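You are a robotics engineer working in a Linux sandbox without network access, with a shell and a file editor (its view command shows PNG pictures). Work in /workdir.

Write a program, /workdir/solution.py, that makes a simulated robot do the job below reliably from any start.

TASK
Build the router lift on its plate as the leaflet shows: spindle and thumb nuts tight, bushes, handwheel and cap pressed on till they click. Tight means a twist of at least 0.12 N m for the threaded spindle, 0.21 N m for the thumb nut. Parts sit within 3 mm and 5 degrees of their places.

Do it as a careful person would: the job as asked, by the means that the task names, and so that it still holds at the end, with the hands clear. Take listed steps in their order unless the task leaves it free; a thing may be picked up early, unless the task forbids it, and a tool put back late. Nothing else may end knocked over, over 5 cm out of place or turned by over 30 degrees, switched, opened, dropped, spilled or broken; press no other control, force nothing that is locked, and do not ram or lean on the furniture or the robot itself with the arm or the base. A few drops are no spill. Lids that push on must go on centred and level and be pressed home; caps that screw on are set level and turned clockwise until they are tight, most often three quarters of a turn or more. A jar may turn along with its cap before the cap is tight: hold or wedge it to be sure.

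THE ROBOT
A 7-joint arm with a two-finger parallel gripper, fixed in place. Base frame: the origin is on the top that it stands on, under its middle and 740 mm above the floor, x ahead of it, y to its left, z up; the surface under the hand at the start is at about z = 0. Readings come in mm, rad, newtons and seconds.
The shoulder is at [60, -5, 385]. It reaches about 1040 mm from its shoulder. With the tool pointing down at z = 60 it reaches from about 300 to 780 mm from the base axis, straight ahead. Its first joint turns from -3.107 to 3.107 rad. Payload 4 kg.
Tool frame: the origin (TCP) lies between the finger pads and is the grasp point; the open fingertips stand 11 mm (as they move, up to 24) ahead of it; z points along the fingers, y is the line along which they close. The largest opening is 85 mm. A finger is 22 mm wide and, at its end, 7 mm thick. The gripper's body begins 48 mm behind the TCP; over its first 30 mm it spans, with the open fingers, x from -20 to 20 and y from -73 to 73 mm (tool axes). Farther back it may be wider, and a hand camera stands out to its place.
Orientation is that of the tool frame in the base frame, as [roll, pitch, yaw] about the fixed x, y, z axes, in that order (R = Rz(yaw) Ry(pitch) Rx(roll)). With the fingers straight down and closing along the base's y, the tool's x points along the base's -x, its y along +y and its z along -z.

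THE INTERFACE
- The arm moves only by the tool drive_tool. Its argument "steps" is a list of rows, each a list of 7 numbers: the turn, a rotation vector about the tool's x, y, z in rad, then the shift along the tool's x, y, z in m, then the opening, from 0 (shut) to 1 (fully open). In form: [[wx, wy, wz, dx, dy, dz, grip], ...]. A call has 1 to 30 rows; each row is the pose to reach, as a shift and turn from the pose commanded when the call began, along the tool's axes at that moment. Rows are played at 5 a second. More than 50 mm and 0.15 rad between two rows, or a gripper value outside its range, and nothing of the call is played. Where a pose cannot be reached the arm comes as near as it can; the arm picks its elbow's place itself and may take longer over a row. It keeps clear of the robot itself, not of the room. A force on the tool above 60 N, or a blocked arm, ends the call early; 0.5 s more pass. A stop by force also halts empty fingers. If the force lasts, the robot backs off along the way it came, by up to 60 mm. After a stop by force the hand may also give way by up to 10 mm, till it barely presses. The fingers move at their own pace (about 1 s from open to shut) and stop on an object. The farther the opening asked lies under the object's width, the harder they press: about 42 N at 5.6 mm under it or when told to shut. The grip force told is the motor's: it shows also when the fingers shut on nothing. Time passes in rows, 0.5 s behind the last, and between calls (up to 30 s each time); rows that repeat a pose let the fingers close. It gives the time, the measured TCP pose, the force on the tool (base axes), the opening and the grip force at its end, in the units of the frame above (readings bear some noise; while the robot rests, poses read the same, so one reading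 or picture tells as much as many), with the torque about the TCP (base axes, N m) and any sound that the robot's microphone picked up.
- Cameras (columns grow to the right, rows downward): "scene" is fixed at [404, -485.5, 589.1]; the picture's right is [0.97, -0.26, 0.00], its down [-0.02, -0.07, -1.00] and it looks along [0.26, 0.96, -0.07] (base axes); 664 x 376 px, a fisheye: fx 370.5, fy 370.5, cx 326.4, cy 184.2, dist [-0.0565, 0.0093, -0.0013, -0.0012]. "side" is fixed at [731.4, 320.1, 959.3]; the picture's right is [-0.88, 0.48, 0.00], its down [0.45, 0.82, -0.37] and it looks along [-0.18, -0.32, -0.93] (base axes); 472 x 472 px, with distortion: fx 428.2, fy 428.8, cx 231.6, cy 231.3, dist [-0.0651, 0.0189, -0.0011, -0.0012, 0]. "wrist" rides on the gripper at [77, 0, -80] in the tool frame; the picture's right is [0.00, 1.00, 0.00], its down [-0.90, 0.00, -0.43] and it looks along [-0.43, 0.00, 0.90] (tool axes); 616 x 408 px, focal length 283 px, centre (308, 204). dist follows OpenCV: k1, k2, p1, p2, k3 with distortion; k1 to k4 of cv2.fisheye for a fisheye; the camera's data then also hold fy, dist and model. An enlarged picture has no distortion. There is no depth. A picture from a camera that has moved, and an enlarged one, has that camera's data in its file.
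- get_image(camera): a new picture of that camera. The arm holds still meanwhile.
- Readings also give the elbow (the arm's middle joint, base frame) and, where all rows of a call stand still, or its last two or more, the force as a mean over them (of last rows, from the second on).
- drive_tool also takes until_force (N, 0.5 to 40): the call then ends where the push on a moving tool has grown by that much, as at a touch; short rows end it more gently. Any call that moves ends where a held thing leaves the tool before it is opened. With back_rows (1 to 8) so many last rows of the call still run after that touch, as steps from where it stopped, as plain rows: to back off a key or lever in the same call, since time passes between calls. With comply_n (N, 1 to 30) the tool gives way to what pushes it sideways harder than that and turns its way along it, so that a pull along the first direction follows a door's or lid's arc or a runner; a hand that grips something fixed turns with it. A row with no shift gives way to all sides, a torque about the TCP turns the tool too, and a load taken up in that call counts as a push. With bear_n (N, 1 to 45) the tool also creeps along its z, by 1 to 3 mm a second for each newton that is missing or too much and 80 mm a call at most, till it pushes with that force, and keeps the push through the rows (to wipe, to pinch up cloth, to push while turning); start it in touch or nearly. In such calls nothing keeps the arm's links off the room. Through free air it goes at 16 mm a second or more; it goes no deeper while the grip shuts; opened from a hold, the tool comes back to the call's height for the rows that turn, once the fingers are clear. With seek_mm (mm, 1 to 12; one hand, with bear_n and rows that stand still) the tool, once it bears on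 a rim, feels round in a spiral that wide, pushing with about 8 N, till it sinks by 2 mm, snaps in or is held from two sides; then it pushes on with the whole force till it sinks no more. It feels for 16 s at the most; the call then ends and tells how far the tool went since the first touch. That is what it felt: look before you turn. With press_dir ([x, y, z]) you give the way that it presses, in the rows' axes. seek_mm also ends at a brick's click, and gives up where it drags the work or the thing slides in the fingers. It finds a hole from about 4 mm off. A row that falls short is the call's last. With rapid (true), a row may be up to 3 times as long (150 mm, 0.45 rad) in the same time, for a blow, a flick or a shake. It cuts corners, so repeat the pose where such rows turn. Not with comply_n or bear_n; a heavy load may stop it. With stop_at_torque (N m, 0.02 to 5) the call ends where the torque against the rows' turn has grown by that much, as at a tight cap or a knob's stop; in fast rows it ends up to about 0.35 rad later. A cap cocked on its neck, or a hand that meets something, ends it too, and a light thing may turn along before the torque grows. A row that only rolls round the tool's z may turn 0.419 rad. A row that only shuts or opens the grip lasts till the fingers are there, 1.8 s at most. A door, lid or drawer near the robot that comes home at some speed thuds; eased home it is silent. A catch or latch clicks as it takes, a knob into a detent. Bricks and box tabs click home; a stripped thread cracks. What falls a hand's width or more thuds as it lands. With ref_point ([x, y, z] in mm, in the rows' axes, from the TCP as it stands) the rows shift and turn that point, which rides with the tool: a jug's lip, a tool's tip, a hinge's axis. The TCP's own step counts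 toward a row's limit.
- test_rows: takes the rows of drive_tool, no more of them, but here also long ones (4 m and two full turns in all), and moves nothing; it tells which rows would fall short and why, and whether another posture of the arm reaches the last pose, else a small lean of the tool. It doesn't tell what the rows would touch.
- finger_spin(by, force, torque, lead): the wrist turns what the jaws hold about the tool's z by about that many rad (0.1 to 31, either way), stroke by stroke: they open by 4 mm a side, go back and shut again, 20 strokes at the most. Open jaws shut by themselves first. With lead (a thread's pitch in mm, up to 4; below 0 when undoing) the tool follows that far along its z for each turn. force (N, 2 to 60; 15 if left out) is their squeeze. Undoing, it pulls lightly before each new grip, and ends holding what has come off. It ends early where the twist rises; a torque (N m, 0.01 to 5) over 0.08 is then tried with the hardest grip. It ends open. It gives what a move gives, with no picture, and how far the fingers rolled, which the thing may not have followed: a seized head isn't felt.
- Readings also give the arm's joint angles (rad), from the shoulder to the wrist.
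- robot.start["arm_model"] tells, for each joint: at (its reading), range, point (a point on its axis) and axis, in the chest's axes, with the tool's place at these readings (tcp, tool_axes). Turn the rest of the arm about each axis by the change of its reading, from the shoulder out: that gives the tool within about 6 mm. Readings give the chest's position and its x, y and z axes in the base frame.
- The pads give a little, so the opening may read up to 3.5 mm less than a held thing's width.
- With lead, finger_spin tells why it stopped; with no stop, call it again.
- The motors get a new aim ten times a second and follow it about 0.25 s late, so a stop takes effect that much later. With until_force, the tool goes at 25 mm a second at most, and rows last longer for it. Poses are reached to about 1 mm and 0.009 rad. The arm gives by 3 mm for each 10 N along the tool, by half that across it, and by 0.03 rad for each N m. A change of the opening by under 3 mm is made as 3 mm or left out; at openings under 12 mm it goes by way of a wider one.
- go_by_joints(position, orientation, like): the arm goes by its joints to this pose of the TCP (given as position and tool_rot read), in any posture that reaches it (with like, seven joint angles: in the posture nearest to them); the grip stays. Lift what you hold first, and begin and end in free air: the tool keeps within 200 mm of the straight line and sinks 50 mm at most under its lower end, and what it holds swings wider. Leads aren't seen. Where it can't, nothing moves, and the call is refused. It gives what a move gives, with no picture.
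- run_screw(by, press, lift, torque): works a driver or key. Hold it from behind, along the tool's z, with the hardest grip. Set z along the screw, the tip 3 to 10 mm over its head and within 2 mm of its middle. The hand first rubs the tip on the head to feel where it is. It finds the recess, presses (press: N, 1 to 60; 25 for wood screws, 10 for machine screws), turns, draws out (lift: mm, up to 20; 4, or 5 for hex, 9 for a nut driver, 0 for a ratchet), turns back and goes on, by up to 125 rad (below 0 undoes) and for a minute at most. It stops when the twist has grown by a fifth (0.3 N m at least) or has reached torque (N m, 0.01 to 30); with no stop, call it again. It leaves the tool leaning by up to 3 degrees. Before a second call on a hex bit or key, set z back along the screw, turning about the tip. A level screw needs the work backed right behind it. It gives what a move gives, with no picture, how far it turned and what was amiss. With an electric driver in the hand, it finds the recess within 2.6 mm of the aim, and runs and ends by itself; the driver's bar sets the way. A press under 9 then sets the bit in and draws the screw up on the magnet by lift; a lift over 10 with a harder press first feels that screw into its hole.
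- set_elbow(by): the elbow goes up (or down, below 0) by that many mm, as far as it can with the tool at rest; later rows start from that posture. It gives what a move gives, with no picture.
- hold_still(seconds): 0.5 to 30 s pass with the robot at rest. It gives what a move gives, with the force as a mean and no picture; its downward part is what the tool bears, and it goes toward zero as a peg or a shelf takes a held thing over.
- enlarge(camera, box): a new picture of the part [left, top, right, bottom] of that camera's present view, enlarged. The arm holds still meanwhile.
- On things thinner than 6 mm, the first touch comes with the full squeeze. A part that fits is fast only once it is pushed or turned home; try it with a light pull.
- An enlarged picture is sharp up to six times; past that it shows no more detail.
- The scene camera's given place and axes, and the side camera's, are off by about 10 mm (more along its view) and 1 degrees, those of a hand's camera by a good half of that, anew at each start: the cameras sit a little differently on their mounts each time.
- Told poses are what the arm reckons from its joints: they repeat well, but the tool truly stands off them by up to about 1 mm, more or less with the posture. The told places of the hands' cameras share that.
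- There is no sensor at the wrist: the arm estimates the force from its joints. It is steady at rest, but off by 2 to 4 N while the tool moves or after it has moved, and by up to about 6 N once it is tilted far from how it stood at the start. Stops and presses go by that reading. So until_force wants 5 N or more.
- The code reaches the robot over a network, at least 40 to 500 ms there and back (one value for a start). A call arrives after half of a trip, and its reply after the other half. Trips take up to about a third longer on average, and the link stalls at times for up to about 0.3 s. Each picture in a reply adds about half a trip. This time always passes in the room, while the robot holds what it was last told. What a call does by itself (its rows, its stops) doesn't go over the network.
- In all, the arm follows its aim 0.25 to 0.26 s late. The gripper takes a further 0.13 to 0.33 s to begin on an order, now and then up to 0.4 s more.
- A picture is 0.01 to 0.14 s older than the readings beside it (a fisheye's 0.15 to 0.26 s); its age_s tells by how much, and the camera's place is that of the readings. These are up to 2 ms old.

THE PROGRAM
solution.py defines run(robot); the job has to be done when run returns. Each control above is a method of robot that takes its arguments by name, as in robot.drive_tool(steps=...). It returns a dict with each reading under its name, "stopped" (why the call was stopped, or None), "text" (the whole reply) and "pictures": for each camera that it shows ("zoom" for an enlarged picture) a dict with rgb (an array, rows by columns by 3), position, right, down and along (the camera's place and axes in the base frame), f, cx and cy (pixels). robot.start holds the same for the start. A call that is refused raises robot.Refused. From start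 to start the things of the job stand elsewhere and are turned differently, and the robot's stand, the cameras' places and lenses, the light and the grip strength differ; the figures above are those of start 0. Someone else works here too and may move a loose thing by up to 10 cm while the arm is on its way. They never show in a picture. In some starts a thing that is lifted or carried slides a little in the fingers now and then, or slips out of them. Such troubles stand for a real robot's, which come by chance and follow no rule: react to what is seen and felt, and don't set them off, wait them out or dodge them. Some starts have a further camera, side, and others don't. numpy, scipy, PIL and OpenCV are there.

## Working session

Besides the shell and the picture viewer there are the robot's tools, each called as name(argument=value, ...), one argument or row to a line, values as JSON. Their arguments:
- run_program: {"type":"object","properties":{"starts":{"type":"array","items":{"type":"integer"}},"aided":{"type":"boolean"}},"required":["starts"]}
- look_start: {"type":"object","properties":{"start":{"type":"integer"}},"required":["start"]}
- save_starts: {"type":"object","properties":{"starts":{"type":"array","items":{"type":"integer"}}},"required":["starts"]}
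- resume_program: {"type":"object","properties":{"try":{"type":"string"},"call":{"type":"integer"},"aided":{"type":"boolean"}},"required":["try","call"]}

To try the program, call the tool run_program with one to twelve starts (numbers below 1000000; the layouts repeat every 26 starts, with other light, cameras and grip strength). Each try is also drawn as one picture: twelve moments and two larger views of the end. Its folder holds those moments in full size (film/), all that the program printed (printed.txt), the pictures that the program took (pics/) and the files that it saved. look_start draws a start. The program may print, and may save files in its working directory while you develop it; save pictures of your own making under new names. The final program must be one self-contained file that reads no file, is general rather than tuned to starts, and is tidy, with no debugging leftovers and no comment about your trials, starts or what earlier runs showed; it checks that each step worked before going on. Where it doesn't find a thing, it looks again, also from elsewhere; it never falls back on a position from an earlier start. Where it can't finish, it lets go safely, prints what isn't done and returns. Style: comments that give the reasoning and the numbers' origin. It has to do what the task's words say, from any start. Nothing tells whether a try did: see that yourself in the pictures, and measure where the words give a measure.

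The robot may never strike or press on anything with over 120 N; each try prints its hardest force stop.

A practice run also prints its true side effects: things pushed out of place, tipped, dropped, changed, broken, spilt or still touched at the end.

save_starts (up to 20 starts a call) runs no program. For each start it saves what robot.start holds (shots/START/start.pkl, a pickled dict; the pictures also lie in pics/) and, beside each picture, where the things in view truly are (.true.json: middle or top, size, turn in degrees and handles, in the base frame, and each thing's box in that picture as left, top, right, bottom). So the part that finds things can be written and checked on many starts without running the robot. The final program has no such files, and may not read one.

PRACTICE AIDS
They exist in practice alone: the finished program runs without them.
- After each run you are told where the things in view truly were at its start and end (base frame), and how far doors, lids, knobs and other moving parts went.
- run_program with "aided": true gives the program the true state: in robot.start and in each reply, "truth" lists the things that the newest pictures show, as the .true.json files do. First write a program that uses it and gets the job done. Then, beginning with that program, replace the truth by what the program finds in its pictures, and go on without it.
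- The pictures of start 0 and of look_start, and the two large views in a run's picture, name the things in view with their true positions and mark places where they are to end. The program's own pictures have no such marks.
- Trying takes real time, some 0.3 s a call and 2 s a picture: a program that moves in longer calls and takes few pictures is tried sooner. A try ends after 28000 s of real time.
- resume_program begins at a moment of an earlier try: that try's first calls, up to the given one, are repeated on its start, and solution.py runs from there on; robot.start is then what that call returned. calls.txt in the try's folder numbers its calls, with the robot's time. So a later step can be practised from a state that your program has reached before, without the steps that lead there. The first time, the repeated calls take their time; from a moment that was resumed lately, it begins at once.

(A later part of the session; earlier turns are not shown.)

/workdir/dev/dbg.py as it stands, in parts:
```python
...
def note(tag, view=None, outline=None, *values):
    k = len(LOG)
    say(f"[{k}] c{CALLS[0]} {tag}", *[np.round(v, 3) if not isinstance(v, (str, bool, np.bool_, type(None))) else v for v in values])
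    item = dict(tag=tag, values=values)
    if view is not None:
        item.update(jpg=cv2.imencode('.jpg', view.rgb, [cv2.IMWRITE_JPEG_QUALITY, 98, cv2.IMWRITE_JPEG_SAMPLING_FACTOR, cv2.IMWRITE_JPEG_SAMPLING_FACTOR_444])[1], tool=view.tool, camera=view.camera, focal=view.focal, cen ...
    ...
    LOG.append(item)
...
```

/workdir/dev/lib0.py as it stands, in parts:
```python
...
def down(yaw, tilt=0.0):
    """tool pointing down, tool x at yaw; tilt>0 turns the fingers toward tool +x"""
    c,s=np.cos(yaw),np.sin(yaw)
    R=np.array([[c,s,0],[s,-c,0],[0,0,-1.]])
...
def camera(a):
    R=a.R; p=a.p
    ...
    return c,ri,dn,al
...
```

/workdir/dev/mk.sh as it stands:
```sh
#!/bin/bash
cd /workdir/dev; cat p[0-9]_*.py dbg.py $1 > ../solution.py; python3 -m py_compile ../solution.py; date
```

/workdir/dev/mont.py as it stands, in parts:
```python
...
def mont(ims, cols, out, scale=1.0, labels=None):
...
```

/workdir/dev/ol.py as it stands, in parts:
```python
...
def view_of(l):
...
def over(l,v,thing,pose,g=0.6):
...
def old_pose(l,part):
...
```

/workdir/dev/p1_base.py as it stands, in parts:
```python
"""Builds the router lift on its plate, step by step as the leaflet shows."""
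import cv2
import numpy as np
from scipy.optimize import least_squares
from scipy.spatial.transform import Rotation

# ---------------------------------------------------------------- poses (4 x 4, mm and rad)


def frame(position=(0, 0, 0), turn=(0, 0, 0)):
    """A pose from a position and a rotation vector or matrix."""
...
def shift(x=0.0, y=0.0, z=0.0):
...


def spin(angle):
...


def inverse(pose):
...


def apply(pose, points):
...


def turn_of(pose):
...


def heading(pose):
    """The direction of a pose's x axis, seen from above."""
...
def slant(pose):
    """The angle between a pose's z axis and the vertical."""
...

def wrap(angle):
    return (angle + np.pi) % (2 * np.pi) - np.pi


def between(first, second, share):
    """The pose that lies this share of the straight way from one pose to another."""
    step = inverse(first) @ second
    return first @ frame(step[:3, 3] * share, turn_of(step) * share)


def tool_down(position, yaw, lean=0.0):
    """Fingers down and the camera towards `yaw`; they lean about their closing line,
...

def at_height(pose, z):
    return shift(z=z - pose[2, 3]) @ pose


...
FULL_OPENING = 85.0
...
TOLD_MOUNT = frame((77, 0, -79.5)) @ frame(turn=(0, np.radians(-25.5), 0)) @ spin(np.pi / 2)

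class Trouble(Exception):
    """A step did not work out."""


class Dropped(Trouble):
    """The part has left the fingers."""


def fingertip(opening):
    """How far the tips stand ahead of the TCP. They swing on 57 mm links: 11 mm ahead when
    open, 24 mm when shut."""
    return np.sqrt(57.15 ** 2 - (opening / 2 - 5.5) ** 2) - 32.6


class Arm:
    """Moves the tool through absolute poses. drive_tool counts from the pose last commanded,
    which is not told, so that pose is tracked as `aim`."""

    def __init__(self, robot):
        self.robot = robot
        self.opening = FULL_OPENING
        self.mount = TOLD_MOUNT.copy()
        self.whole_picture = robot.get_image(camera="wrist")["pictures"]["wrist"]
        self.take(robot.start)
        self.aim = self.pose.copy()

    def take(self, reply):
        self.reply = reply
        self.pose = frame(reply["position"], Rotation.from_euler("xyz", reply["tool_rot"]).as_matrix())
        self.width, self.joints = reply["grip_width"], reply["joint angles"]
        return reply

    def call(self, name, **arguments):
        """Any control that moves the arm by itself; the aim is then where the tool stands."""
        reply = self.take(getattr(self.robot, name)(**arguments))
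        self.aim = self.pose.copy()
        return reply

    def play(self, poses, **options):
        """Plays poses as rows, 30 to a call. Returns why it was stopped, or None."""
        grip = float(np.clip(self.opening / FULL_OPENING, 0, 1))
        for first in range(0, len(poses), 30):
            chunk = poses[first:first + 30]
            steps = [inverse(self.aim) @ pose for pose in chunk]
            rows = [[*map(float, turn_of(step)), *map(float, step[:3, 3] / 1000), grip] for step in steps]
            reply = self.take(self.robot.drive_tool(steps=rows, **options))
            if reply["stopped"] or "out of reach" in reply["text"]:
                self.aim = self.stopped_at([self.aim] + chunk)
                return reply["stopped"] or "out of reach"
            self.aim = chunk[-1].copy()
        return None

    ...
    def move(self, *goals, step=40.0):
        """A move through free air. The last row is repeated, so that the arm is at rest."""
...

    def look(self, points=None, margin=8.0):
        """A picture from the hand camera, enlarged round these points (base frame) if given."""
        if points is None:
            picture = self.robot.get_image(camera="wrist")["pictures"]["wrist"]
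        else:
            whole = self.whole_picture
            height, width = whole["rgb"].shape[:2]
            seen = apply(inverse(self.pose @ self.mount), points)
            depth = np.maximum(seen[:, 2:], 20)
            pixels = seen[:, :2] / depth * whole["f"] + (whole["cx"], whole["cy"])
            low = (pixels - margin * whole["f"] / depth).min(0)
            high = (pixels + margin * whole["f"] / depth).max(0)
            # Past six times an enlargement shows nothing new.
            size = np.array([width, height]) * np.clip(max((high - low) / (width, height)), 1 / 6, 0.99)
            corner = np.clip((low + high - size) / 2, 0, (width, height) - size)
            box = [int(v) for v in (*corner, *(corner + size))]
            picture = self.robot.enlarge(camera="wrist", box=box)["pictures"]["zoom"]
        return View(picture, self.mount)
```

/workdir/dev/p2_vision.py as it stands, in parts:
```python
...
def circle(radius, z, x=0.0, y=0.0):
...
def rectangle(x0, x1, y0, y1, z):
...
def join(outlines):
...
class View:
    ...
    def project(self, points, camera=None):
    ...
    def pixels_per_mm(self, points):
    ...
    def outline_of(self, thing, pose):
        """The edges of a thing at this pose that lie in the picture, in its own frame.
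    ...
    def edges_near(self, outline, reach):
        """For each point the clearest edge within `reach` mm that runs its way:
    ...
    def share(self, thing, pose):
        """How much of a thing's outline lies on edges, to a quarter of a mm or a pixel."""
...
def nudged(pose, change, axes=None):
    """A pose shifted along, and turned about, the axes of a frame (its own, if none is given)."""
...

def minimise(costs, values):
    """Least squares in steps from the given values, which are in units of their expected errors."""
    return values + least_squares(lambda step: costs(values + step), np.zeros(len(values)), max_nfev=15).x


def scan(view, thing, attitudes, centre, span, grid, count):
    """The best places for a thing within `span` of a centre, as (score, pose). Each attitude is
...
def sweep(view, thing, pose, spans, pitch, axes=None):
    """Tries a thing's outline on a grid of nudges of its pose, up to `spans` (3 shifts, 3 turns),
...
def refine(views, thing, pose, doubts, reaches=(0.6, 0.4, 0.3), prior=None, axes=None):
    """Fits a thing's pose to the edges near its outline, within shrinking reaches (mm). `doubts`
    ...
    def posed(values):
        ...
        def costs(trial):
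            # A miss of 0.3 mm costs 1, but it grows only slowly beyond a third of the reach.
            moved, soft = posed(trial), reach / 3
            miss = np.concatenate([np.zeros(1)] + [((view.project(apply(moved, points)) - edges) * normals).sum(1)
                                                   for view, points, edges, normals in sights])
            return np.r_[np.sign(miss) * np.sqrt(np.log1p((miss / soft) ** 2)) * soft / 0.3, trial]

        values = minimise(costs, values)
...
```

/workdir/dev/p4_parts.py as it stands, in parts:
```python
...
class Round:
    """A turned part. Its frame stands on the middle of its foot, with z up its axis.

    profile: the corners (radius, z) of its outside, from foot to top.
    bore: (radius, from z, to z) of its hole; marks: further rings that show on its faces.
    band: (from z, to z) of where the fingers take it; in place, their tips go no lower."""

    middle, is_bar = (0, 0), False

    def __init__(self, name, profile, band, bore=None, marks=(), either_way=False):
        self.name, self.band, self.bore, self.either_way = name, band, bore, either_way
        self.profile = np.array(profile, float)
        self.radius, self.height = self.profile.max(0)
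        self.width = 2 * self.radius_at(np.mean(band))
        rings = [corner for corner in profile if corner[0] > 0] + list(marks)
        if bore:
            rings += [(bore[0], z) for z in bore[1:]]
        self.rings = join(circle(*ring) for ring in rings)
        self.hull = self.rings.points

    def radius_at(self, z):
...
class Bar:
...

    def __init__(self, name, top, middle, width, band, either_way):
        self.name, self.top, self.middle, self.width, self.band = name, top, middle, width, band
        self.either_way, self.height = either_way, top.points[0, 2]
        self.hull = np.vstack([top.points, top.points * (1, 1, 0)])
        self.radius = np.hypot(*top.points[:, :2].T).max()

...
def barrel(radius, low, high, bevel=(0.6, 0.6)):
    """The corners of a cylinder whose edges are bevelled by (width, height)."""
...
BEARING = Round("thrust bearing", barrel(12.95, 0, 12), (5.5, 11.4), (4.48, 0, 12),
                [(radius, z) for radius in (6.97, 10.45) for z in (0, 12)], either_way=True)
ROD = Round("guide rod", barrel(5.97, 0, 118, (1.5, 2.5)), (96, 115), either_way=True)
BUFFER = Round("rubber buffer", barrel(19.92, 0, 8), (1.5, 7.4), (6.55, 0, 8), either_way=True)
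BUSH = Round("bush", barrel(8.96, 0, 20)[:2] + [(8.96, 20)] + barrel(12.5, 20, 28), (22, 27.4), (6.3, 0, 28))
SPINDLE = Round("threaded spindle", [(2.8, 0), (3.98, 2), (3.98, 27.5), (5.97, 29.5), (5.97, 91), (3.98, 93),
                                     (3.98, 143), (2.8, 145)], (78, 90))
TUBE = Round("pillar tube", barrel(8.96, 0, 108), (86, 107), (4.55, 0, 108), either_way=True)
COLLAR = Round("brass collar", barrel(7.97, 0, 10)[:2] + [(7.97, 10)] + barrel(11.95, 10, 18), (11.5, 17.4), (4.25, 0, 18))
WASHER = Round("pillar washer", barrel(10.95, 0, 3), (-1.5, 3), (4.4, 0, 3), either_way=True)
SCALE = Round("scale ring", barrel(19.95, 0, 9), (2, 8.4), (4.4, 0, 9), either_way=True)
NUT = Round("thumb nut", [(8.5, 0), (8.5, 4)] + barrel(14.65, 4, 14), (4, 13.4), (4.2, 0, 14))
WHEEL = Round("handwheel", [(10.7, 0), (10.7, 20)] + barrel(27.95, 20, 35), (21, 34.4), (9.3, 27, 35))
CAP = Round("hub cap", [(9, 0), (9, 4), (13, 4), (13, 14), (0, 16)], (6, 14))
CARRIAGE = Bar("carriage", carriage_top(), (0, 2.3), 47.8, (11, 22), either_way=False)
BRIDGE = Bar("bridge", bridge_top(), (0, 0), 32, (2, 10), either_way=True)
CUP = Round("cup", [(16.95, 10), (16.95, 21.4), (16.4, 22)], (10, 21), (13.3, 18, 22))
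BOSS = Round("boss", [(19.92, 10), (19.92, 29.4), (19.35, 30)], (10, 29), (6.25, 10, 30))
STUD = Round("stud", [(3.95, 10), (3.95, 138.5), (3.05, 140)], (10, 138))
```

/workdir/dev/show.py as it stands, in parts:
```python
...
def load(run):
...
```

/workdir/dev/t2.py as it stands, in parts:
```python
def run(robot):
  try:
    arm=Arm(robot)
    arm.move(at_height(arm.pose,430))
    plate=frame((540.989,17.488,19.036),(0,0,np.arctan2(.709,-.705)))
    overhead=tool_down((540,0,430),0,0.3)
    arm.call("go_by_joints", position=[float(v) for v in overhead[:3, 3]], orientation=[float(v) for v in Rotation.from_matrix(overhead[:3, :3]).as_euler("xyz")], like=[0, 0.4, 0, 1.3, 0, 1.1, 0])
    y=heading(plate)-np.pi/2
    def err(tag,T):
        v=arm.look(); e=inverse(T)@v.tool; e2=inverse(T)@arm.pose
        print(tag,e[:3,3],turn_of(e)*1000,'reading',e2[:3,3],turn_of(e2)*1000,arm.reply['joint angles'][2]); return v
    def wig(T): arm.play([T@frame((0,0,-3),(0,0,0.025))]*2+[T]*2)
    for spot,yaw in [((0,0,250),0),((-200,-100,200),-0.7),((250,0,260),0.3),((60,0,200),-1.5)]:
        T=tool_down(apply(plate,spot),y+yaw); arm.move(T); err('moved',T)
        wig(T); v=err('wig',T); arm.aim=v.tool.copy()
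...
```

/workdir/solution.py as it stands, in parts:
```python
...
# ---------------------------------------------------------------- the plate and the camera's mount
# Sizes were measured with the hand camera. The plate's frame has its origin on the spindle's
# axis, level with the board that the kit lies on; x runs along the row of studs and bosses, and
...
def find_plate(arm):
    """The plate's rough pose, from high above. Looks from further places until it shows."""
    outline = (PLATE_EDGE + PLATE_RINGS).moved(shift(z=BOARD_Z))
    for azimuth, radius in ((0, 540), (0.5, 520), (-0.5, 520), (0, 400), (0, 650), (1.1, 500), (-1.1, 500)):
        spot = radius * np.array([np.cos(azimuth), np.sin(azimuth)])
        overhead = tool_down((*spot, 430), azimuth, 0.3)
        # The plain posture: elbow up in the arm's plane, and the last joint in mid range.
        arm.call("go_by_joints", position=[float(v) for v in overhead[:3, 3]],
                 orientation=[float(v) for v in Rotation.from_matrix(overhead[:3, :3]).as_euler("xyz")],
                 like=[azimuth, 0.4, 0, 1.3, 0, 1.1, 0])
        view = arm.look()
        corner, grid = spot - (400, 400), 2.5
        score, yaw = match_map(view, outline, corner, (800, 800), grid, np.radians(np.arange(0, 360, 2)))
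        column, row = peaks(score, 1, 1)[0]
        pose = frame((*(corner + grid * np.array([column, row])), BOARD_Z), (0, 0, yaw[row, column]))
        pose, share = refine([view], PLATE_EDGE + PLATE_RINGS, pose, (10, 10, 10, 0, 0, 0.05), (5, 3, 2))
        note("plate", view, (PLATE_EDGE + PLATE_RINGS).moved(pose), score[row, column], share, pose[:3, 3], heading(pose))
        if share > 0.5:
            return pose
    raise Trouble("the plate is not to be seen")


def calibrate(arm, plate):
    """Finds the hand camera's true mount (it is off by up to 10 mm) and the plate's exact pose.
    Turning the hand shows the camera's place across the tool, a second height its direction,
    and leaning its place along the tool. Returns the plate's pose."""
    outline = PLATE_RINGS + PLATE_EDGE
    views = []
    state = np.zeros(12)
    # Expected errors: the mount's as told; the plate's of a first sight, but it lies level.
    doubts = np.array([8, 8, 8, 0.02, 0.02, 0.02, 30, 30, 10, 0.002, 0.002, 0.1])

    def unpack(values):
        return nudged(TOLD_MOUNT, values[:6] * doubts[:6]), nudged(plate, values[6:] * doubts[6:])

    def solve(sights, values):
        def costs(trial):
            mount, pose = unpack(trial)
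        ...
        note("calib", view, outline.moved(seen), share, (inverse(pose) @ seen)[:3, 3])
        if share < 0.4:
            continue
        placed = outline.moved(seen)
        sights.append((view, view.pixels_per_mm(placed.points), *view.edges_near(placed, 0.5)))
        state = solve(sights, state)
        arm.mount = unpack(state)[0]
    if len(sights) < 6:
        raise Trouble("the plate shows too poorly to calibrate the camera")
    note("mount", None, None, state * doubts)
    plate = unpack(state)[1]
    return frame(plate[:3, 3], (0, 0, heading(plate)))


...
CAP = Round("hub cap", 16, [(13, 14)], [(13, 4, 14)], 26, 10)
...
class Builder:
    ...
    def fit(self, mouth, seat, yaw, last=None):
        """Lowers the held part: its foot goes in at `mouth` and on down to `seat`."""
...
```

```bash
cd /workdir/dev; cat > g4.py <<'EOF'
from ol import *
ims=[];names=[]
for run in ('017s9','017s5'):
  for l in load(run):
    if 'hub cap' in l['tag'] and 'jpg' in l:
        v=view_of(l); q=old_pose(l,CAP); q=refine([v],CAP,q,(1,1,.1,.01,.01,0))
        ims.append(over(l,v,CAP,q)); names.append(f'{l["tag"]} {v.share(CAP,q):.2f}')
mont(ims[:6],3,'/workdir/tmp/m.png',1.0,names)
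EOF
python3 g4.py; python3 - <<'EOF'
import json,glob
f=sorted(glob.glob('/workdir/shots/*/pics/*side*.true.json'))[0]
d=json.load(open(f))
for t in (d if isinstance(d,list) else d.get('things',d)): print({k:v for k,v in t.items() if k in('name','size','middle','top')})
EOF
```

```text
{'name': 'lift carriage', 'size': [166.0, 121.0, 22.0]}
{'name': 'lift bridge', 'size': [240.0, 32.0, 10.0]}
{'name': 'thrust bearing', 'size': [26.0, 26.0, 12.0]}
{'name': 'brass collar', 'size': [24.0, 24.0, 18.0]}
{'name': 'scale ring', 'size': [40.0, 40.0, 9.0]}
{'name': 'guide rod', 'size': [12.0, 12.0, 118.0]}
{'name': 'rubber buffer', 'size': [40.0, 40.0, 8.0]}
{'name': 'pillar tube', 'size': [18.0, 18.0, 108.0]}
{'name': 'pillar washer', 'size': [22.0, 22.0, 3.0]}
{'name': 'guide rod', 'size': [12.0, 12.0, 118.0]}
{'name': 'rubber buffer', 'size': [40.0, 40.0, 8.0]}
{'name': 'pillar tube', 'size': [18.0, 18.0, 108.0]}
{'name': 'pillar washer', 'size': [22.0, 22.0, 3.0]}
{'name': 'threaded spindle', 'size': [12.0, 12.0, 145.0]}
{'name': 'handwheel', 'size': [56.0, 56.0, 35.0]}
{'name': 'hub cap', 'size': [26.0, 26.0, 16.0]}
```

View /workdir/tmp/m.png

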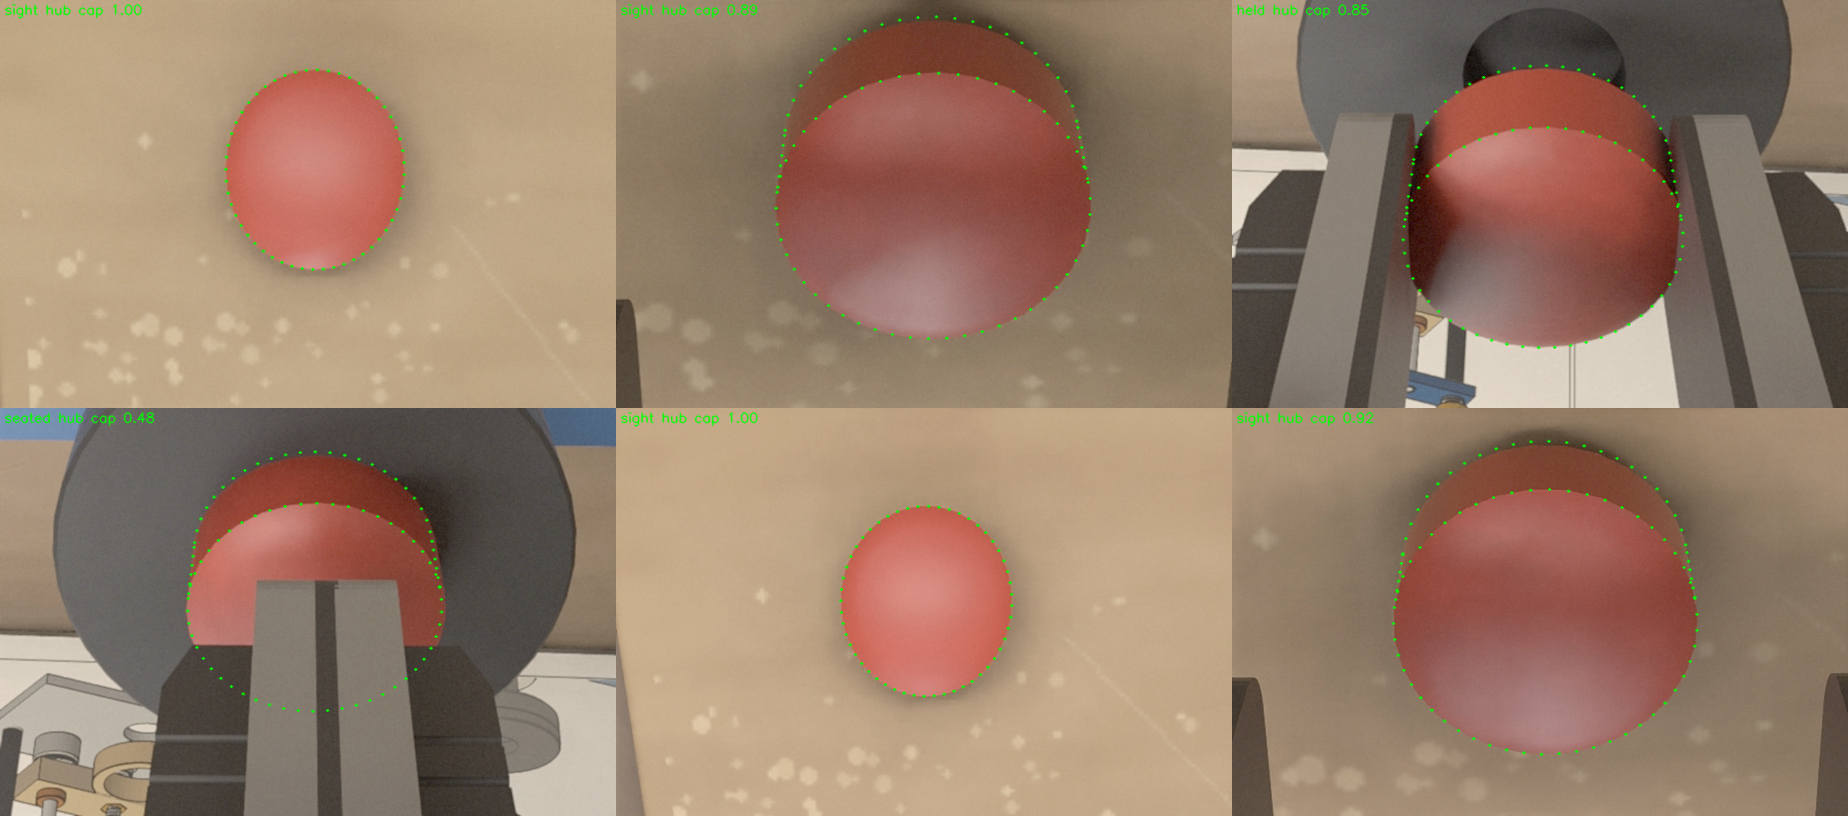

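```bash
cd /workdir/dev; python3 - <<'EOF'
s=open('p4_parts.py').read()
s=s.replace("""[(9, 0), (9, 4), (13, 4), (13, 14), (0, 16)], (6, 14))""","""[(9, 0), (9, 4), (12.98, 4), (12.98, 13), (0, 16)], (5.5, 13))""")
s=s.replace("barrel(5.97, 0, 118","barrel(5.99, 0, 118")
s=s.replace("(-1.5, 3), (4.4, 0, 3)","(-2.5, 3), (4.4, 0, 3)")
s=s.replace("(1.5, 7.4), (6.55","(1, 7.4), (6.55")
open('p4_parts.py','w').write(s)
EOF
cat > p3_plate.py <<'EOF'


# ---------------------------------------------------------------- the plate and the camera's mount
# Sizes were measured with the hand camera. The plate's frame has its origin on the spindle's
# axis, level with the board that the kit lies on; x runs along the row of studs and bosses, and
# y points away from the router's hole, towards the leaflet.

BOARD_Z, PLATE_TOP = 20.0, 10.0
ROD_X, STUD_X = 60.0, 105.0
PLATE_RINGS = join([circle(20.1, PLATE_TOP, 0, -52), circle(13.3, 22), circle(16.4, 22)]
                   + [circle(radius, 30, x) for x in (-ROD_X, ROD_X) for radius in (6.25, 19.35)])
PLATE = join([PLATE_RINGS, rectangle(-125, 125, -100, 35, PLATE_TOP)])


def plate_in(view, spot):
    """The likeliest pose of the plate in a picture from high above a spot, as (share, pose)."""
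    attitudes = [frame((0, 0, -PLATE_TOP), (0, 0, yaw)) for yaw in np.radians(np.arange(0, 360, 2))]
    fits = []
    for _, rough in scan(view, PLATE, attitudes, np.r_[spot, BOARD_Z + PLATE_TOP], 350, 2.5, 5):
        pose = refine([view], PLATE, rough, (10, 10, 10, 0, 0, 0.05), (8, 5, 3, 2))
        fits.append((view.share(PLATE, pose), pose))
    return max(fits, key=first)


def find_plate(arm):
    """The plate's rough pose. Looks from further places until it shows."""
    for azimuth, radius in ((0, 540), (0.5, 520), (-0.5, 520), (0, 400), (0, 650), (1.1, 500), (-1.1, 500)):
        spot = radius * level(azimuth)[:2]
        overhead = tool_down((*spot, 430), azimuth, 0.3)
        # The plain posture: elbow up in the arm's plane, and the last joint in mid range.
        arm.call("go_by_joints", position=overhead[:3, 3].tolist(), like=[azimuth, 0.4, 0, 1.3, 0, 1.1, 0],
                 orientation=Rotation.from_matrix(overhead[:3, :3]).as_euler("xyz").tolist())
        view = arm.look()
        share, pose = plate_in(view, spot)
        note("plate", view, PLATE, pose, share)
        if share > 0.45:
            return pose
    raise Trouble("the plate is not to be seen")


def calibrate(arm, plate):
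    """Finds the hand camera's true mount (it is off by up to 10 mm) and the plate's exact pose.
    Turning the hand shows the camera's place across the tool, a second height its direction,
    and leaning its place along the tool. Returns the plate's pose."""
    # Expected errors: the mount's as told; the plate's of a first sight, but it lies level.
    doubts = np.array([8, 8, 8, 0.02, 0.02, 0.02, 30, 30, 10, 0.002, 0.002, 0.1])
    state, sights = np.zeros(12), []

    def unpack(values):
        return nudged(TOLD_MOUNT, values[:6] * doubts[:6]), nudged(plate, values[6:] * doubts[6:])

    def costs(values):
        mount, pose = unpack(values)
        points = apply(pose, PLATE.points)
        misses = np.concatenate([((view.project(points, view.tool @ mount) - edges) * normals).sum(1)[found] / scale
                                 for view, scale, edges, normals, found in sights])
        return np.r_[softened(misses, 0.4) / 1.2, values]

    ahead = np.arctan2(plate[1, 3], plate[0, 3])
    stations = ((0, 290, 0), (1.5, 290, 0), (1.5, 185, 0), (0.75, 185, 0.4), (0, 185, 0),
                (0, 200, -0.3), (-0.75, 185, 0.4), (-1.5, 185, 0), (-1.5, 290, 0))
    for yaw, height, lean in stations:
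        pose = unpack(state)[1]
        spot = apply(pose, (0, -20, height)) - height * np.tan(lean) / 2 * level(ahead + yaw)
        arm.move(tool_down(spot, ahead + yaw, lean))
        known = len(sights) > 2
        view = arm.look(apply(pose, PLATE_RINGS.points), 8 if known else 25)
        seen = sweep(view, PLATE, pose, (6, 6, 0, 0, 0, 0) if known else (24, 24, 0, 0, 0, 0.03), 1.0)
        seen = refine([view], PLATE, seen, (3, 3, 8, 0.02, 0.02, 0.02), (2.5, 1.5, 0.8, 0.5))
        seen = refine([view], PLATE_RINGS, seen, (1, 1, 1, 0.005, 0.005, 0.005), (0.5,))
        note("calib", view, PLATE, seen, view.share(PLATE_RINGS, seen), (inverse(pose) @ seen)[:3, 3])
        if view.share(PLATE_RINGS, seen) > 0.35:
            placed = PLATE.moved(seen)
            sights.append((view, view.pixels_per_mm(placed.points), *view.edges_near(placed, 0.5)))
            state = minimise(costs, state, 25)
            arm.mount = unpack(state)[0]
    if len(sights) < 6:
        raise Trouble("the plate shows too poorly to calibrate the camera")
    plate = unpack(state)[1]
    return frame(plate[:3, 3], (0, 0, heading(plate)))
EOF
python3 - <<'EOF'
import re
p='/workdir/dev/p2_vision.py'; s=open(p).read()
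s=s.replace('''def minimise(costs, values):
    """Least squares in steps from the given values, which are in units of their expected errors."""
    return values + least_squares(lambda step: costs(values + step), np.zeros(len(values)), max_nfev=15).x
''','''def softened(misses, knee):
    """Misses for least squares: beyond the knee they grow only slowly, so wrong edges weigh little."""
    return np.sign(misses) * np.sqrt(np.log1p((misses / knee) ** 2)) * knee


def minimise(costs, values, rounds=15):
    """Least squares in steps from the given values, which are in units of their expected errors."""
    return values + least_squares(lambda step: costs(values + step), np.zeros(len(values)), max_nfev=rounds).x
''')
s=s.replace('''            # A miss of 0.3 mm costs 1, but it grows only slowly beyond a third of the reach.
            moved, soft = posed(trial), reach / 3
            miss = np.concatenate([np.zeros(1)] + [((view.project(apply(moved, points)) - edges) * normals).sum(1)
                                                   for view, points, edges, normals in sights])
            return np.r_[np.sign(miss) * np.sqrt(np.log1p((miss / soft) ** 2)) * soft / 0.3, trial]
''','''            # A point that misses by 0.3 mm costs as much as a nudge by one doubt.
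            moved = posed(trial)
            misses = [((view.project(apply(moved, points)) - edges) * normals).sum(1)
                      for view, points, edges, normals in sights]
            return np.concatenate([softened(miss, reach / 3) / 0.3 for miss in misses] + [trial])
''')
open(p,'w').write(s)
p='/workdir/dev/p1_base.py'; s=open(p).read()
s=s.replace('''def wrap(angle):''','''def level(angle):
    """The level unit vector with this heading."""
    return np.array([np.cos(angle), np.sin(angle), 0.0])


def wrap(angle):''')
s=s.replace('''import cv2
import numpy as np''','''import re
from collections import namedtuple
from operator import itemgetter

import cv2
import numpy as np''')
s=s.replace('''from scipy.spatial.transform import Rotation
''','''from scipy.spatial.transform import Rotation

first = itemgetter(0)
''')
s=s.replace("for first in range(0, len(poses), 30):\n            chunk = poses[first:first + 30]","for begin in range(0, len(poses), 30):\n            chunk = poses[begin:begin + 30]")
s=s.replace('''def between(first, second, share):
    """The pose that lies this share of the straight way from one pose to another."""
    step = inverse(first) @ second
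    return first @ frame''','''def between(start, end, share):
    """The pose that lies this share of the straight way from one pose to another."""
    step = inverse(start) @ end
    return start @ frame''')
open(p,'w').write(s)
EOF
cat > g5.py <<'EOF'
from ol import *
import time
for run in ['017s%d'%k for k in (1,4,5,6,8,9,10,11)]+['016s%d'%k for k in (0,2,3)]:
    L=load(run); l=L[0]; v=view_of(l); t=time.time()
    sh,p=plate_in(v,np.array([540,0.]))
    cs=[]
    for c in L[1:10]:
        if c['tag']=='calib':
            vv=view_of(c); P=c['outline'][0]
            q=sweep(vv,PLATE,p,(24,24,0,0,0,0.03),1.0); q=refine([vv],PLATE,q,(3, 3, 8, 0.02, 0.02, 0.02), (2.5, 1.5, 0.8, 0.5)); q=refine([vv],PLATE_RINGS,q,(1, 1, 1, 0.005, 0.005, 0.005), (0.5,)); cs.append(vv.share(PLATE_RINGS,q))
    print(run,round(sh,2),p[:3,3],round(heading(p),3),'old',l['values'][2],round(time.time()-t,1),np.round(cs,2))
EOF
python3 g5.py; grep -h "started" /workdir/runs/01[67]*/log.txt | head
```

```text
017s1 0.76 [537.82   16.575  14.36 ] 2.358 old [537.872  16.516  14.491] 4.6 [0.91 0.89 0.84 0.98 0.92 0.91 0.95 0.98 0.99]
017s4 0.72 [546.051  23.596  16.782] 2.36 old [546.122  23.511  17.037] 4.5 [0.88 0.83 0.85 0.99 0.88 0.89 0.93 0.95 0.96]
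017s5 0.79 [546.68  -54.101  20.965] 2.365 old [546.763 -54.156  20.662] 4.7 [0.84 0.83 0.84 0.99 0.87 0.88 0.93 0.96 0.93]
017s6 0.58 [530.878  15.334   7.679] 2.361 old [530.933  15.274   7.756] 4.5 [0.94 0.91 0.89 0.97 0.84 0.86 0.94 0.37 0.97]
017s8 0.78 [544.185 -57.885  20.237] 2.349 old [544.265 -57.941  19.982] 4.2 [0.89 0.87 0.82 0.99 0.88 0.86 0.93 0.94 0.95]
017s9 0.69 [538.049  19.132  30.573] 2.349 old [538.123  19.038  30.888] 4.6 [0.83 0.79 0.78 0.96 0.33 0.25 0.4  0.33 0.91]
017s10 0.69 [540.733 -48.919  17.236] 2.359 old [540.872 -49.003  16.877] 4.4 [0.85 0.79 0.8  1.   0.88 0.88 0.91 0.97 0.97]
017s11 0.67 [538.584  20.47   21.239] 2.362 old [538.6    20.39   21.508] 4.4 [0.84 0.79 0.83 0.98 0.81 0.82 0.92 0.94 0.94]
016s0 0.84 [469.167 -62.179  18.879] 2.365 old [469.249 -62.237  18.746] 4.6 [0.94 0.96 0.91 0.99 0.95 0.92 0.95 0.99 1.  ]
016s2 0.77 [497.525  61.93   24.761] 2.345 old [497.549  61.873  25.014] 4.4 [0.91 0.88 0.81 0.98 0.85 0.9  0.96 0.97 0.97]
016s3 0.76 [511.908 -90.886  18.068] 2.358 old [511.908 -90.865  17.679] 4.7 [0.91 0.91 0.9  1.   0.92 0.9  0.96 0.99 1.  ]
```

```bash
cd /workdir/dev; python3 - <<'EOF'
p='/workdir/dev/p1_base.py'; s=open(p).read()
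a=s.index('class Trouble(Exception)'); b=s.index('    def look(self')
s=s[:a]+'''class Trouble(Exception):
    """A step did not work out."""


def fingertip(opening):
    """How far the tips stand ahead of the TCP. They swing on 57 mm links: 11 mm ahead when
    open, 24 mm when shut."""
    return np.sqrt(57.15 ** 2 - (opening / 2 - 5.5) ** 2) - 32.6


class Arm:
    """Moves the tool through absolute poses. drive_tool counts from the pose last commanded,
    which is not told, so that pose is tracked as `aim`."""

    def __init__(self, robot):
        self.robot = robot
        self.opening, self.mount = FULL_OPENING, TOLD_MOUNT
        self.clicked = self.dropped = False
        self.whole_picture = robot.get_image(camera="wrist")["pictures"]["wrist"]
        self.take(robot.start)
        self.aim = self.pose

    def take(self, reply):
        self.reply = reply
        self.pose = frame(reply["position"], Rotation.from_euler("xyz", reply["tool_rot"]).as_matrix())
        self.width, self.joints = reply["grip_width"], reply["joint angles"]
        self.clicked |= bool(re.search("heard:.*(snap|click)", reply["text"]))
        self.dropped |= "left the tool" in reply["text"]
        return reply

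    def call(self, name, **arguments):
        """Any control that moves the arm by itself; the aim is then where the tool stands."""
        try:
            reply = self.take(getattr(self.robot, name)(**arguments))
        except self.robot.Refused as refusal:
            raise Trouble(f"{name} was refused: {refusal}") from None
        self.aim = self.pose
        return reply

    def play(self, poses, **options):
        """Plays poses as rows, 30 to a call. Tells whether a touch that was asked for ended them."""
        grip = float(np.clip(self.opening / FULL_OPENING, 0, 1))
        for begin in range(0, len(poses), 30):
            path = [self.aim] + poses[begin:begin + 30]
            steps = [inverse(self.aim) @ pose for pose in path[1:]]
            rows = [[*turn_of(step).tolist(), *(step[:3, 3] / 1000).tolist(), grip] for step in steps]
            reply = self.call("drive_tool", steps=rows, **options)
            stopped = reply["stopped"] or ("out of reach" if "out of reach" in reply["text"] else None)
            if not stopped:
                self.aim = path[-1]
            elif "until_force" in options and "force" in stopped:
                # After a touch the commanded pose lies on the rows' line, as far along as the tool got.
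                passed = [between(a, b, share) for a, b in zip(path, path[1:]) for share in np.linspace(0, 1, 21)]
                self.aim = min(passed, key=lambda pose: np.linalg.norm(pose[:3, 3] - self.pose[:3, 3]))
                return True
            else:
                raise Trouble(f"the arm stopped: {stopped}")
        return False

    def rows(self, goals, step):
        """Poses along straight lines through the goals, at most `step` mm and 0.12 rad apart.
        The last is repeated, so that the arm comes to rest."""
        poses, last = [], self.aim
        for goal in goals:
            way = inverse(last) @ goal
            count = int(np.ceil(max(np.linalg.norm(way[:3, 3]) / step, np.linalg.norm(turn_of(way)) / 0.12, 1)))
            poses += [between(last, goal, (k + 1) / count) for k in range(count)]
            last = goal
        return poses + [last]

    def move(self, *goals, step=40.0):
        """A move through free air."""
        self.play(self.rows(goals, step))
        # Readings scatter by 0.3 mm: a difference of that size corrects the tracked aim only by half.
        small = np.linalg.norm(self.aim[:3, 3] - self.pose[:3, 3]) < 1
        self.aim = between(self.aim, self.pose, 0.5 if small else 1)

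    def feel(self, goal, step, force=7.0):
        """A move that ends at a touch. Tells whether there was one."""
        return self.play(self.rows([goal], step), until_force=force)

    def seek(self):
        """Bears down on a rim and feels round for the hole."""
        still = [0.0] * 6 + [self.opening / FULL_OPENING]
        self.call("drive_tool", steps=[still] * 2, bear_n=10, seek_mm=4, press_dir=(-self.aim[2, :3]).tolist())

    def set_opening(self, opening):
        self.opening = min(opening, FULL_OPENING)
        self.play([self.aim] * 2)

'''+s[b:]
open(p,'w').write(s)
EOF
cat > p5_job.py <<'EOF'


# ---------------------------------------------------------------- the leaflet's steps
# kit: where the kit's board keeps the part (plate frame); it is looked for there first.
# x, seat: its place. guide, mouth: what it goes onto or into, and the height of that thing's top.
# rest: the height of its foot when the hand has put it on. What is left is done by its weight,
# by pressing with the fingertips opened so wide (press), or by screwing (thread).

Step = namedtuple("Step", "part kit x seat guide mouth rest press thread", defaults=(None, None))
# The torque asked for is 1.4 times the least that counts as tight, as the wrist tells it only roughly.
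Thread = namedtuple("Thread", "pitch least")

STEPS = [
    Step(BEARING, (-180, -110, 0), 0, 18, CUP, 22, 18.2),
    Step(ROD, (195, 40, 0), -ROD_X, 10, BOSS, 30, 10),
    Step(ROD, (255, 40, 0), ROD_X, 10, BOSS, 30, 10),
    Step(BUFFER, (-250, -110, 0), -ROD_X, 30, ROD, 128, 62),
    Step(BUFFER, (-320, -110, 0), ROD_X, 30, ROD, 128, 62),
    Step(CARRIAGE, (-265, 35, 0), 0, 38, ROD, 128, 38.3),
    Step(BUSH, (-250, -180, 0), -ROD_X, 40, ROD, 128, 42, press=15),
    Step(BUSH, (-320, -180, 0), ROD_X, 40, ROD, 128, 42, press=15),
    Step(SPINDLE, (315, 40, 0), 0, 20, CARRIAGE, 60, 32.3, thread=Thread(3.0, 0.12)),
    Step(TUBE, (195, -30, 0), -STUD_X, 10, STUD, 140, 10),
    Step(TUBE, (255, -30, 0), STUD_X, 10, STUD, 140, 10),
    Step(BRIDGE, (0, -150, 8), 0, 118, STUD, 140, 118.3),
    Step(COLLAR, (-180, -170, 0), 0, 118, SPINDLE, 165, 118.3),
    Step(WASHER, (195, -95, 12), -STUD_X, 128, STUD, 140, 132),
    Step(WASHER, (255, -95, 12), STUD_X, 128, STUD, 140, 132),
    Step(SCALE, (190, -170, 0), 0, 136, SPINDLE, 165, 136.3),
    Step(NUT, (325, -95, 0), -STUD_X, 131, STUD, 140, 138.2, thread=Thread(1.25, 0.21)),
    Step(NUT, (325, -30, 0), STUD_X, 131, STUD, 140, 138.2, thread=Thread(1.25, 0.21)),
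    Step(WHEEL, (265, -170, 0), 0, 145, SPINDLE, 165, 147.5, press=26),
    Step(CAP, (340, -170, 0), 0, 176, WHEEL, 180, 176.7, press=0),
]
# A bare spot on the board, where a part that has fallen over is stood up again.
SPARE = (0, -215, 0)
LEAFLET_TOP = 275.0


# ---------------------------------------------------------------- reach and grasps

SHOULDER = np.array([60.0, 0.0, 385.0])
# The wrist lies 310 mm behind the TCP. Upper arm (421) and forearm (314) hold it 262 to 715 mm
# from the shoulder while the elbow stays 0.1 rad and more off its limits.
WRIST, NEAREST, FARTHEST = 310.0, 262.0, 715.0
# The most that the tool may lean close over the board: forwards its body comes down on it,
# backwards the camera does. Together they make a quarter turn.
LEAN_FORWARDS, LEAN_BACK = 0.95, -0.63
PAD_HALF = 11.0
UP = np.array([0.0, 0.0, 1.0])


def stretch(pose):
    return np.linalg.norm(apply(pose, (0, 0, -WRIST)) - SHOULDER)


def outward(point):
    return np.arctan2(point[1] - SHOULDER[1], point[0] - SHOULDER[0])


def reachable(pose):
    return NEAREST <= stretch(pose) <= FARTHEST


def within_reach(pose):
    """The pose, raised or drawn towards the shoulder as far as need be."""
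    while stretch(pose) < NEAREST:
        pose = shift(z=3) @ pose
    while stretch(pose) > FARTHEST:
        pose = shift(*-3 * level(outward(pose[:, 3]))) @ pose
    return pose


def leans(best):
    """All leans, the nearest to the best one first."""
    return sorted(np.arange(-0.6, 0.91, 0.05), key=lambda lean: abs(lean - best))


def gripper_points(opening):
    """Points on the outside of the fingers, their links, the body and the camera (tool frame)."""
    tip, half = fingertip(opening), opening / 2
    slabs = ((11, half + 7, tip), (11, half + 15, tip - 30), (20, half + 32, -30), (40, 45, -80))
    outlines = [rectangle(-x, x, -y, y, z) for x, y, z in slabs] + [rectangle(55, 100, -30, 30, -65)]
    return join(outlines).points[::3]


def clearance(pose, opening, obstacles):
    """How wide the gripper keeps off the obstacles' points on its way straight down to a pose."""
    apart = apply(pose, gripper_points(opening))[:, None] - obstacles
    return np.hypot(apart[..., 0], apart[..., 1])[apart[..., 2] < 3].min(initial=np.inf)


def grasp(part, pose, tilt, floors):
    """The pose in which a tool that is turned as `tilt` has a part's band best on its pads, while
    its tips stay above the floors, which are planes given as (normal, height)."""
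    band = apply(pose, [(*part.middle, z) for z in np.linspace(*part.band, 9)])
    x, z = np.meshgrid(np.arange(-12, 12.1, 0.25), np.arange(-12, 20, 0.1))
    tips = band.mean(0) + x[..., None] * tilt[:3, 0] + z[..., None] * tilt[:3, 2]
    on_pad = (band - tips[..., None, :]) @ tilt[:3, :3]
    # A round part is squeezed out at a pad's side, so it keeps twice as far from there as from its end.
    inset = np.minimum((PAD_HALF - abs(on_pad[..., 0])) / 2, -on_pad[..., 2])
    worth = np.minimum(inset, 5.5).mean(-1) - 0.001 * z
    for normal, height in floors:
        worth -= 100 * np.maximum(height + PAD_HALF * abs(tilt[:3, 0] @ normal) - tips @ normal, 0)
    best = tips.reshape(-1, 3)[worth.argmax()]
    return frame(best - fingertip(part.width) * tilt[:3, 2], tilt[:3, :3])


def band_floor(part, pose):
    return pose[:3, 2], apply(pose, (0, 0, part.band[0])) @ pose[:3, 2]


def tilt_of(pose):
    return np.arccos(np.clip(pose[2, 2], -1, 1))


def centre_of(part, pose):
    return apply(pose, (*part.middle, part.height / 2))


def flipped(part, pose):
    return pose @ shift(z=part.height) @ frame(turn=(0, np.pi, 0))


def lowest(part, pose):
    return apply(pose, part.hull)[:, 2].min()


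# ---------------------------------------------------------------- the hand: moving and looking


class Hand:
    """Finds, takes and sets down the part of one step after another."""

    def __init__(self, arm, plate):
        self.arm, self.plate = arm, plate
        self.board, self.along = plate[2, 3], heading(plate)
        self.front = self.along - np.pi / 2
        self.hold = None          # the held part's pose in the tool frame

    def begin(self, number):
        """Turns to a step: earlier parts are in their places, later ones in the kit."""
        self.step = STEPS[number]
        self.part, self.place = self.step.part, self.on_plate(self.step.x, 0, self.step.seat)
        self.kit = self.where = self.on_plate(*self.step.kit)
        self.others = [(step.part, self.on_plate(step.x, 0, step.seat)) for step in STEPS[:number]]
        self.others += [(step.part, self.on_plate(*step.kit)) for step in STEPS[number + 1:]]
        self.others += [(thing, self.on_plate(side * x)) for thing, x in ((CUP, 0), (BOSS, ROD_X), (STUD, STUD_X))
                        for side in (-1, 1)]
        self.obstacles = np.vstack([apply(pose, thing.hull[::3]) for thing, pose in self.others])
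        self.skyline = self.board + max(SPINDLE.height, *(step.seat + step.part.height for step in STEPS[:number + 1]))
        self.arm.clicked = False

    def on_plate(self, x=0.0, y=0.0, z=0.0):
        return self.plate @ shift(x, y, z)

    def travel(self, goal):
        """Up over everything, across, and down."""
        arm, hang = self.arm, 26
        if self.hold is not None:
            hang = max(hang, *(pose[2, 3] - lowest(self.part, pose @ self.hold) for pose in (arm.aim, goal)))
        height = max(self.skyline + 15 + hang, arm.aim[2, 3], goal[2, 3])
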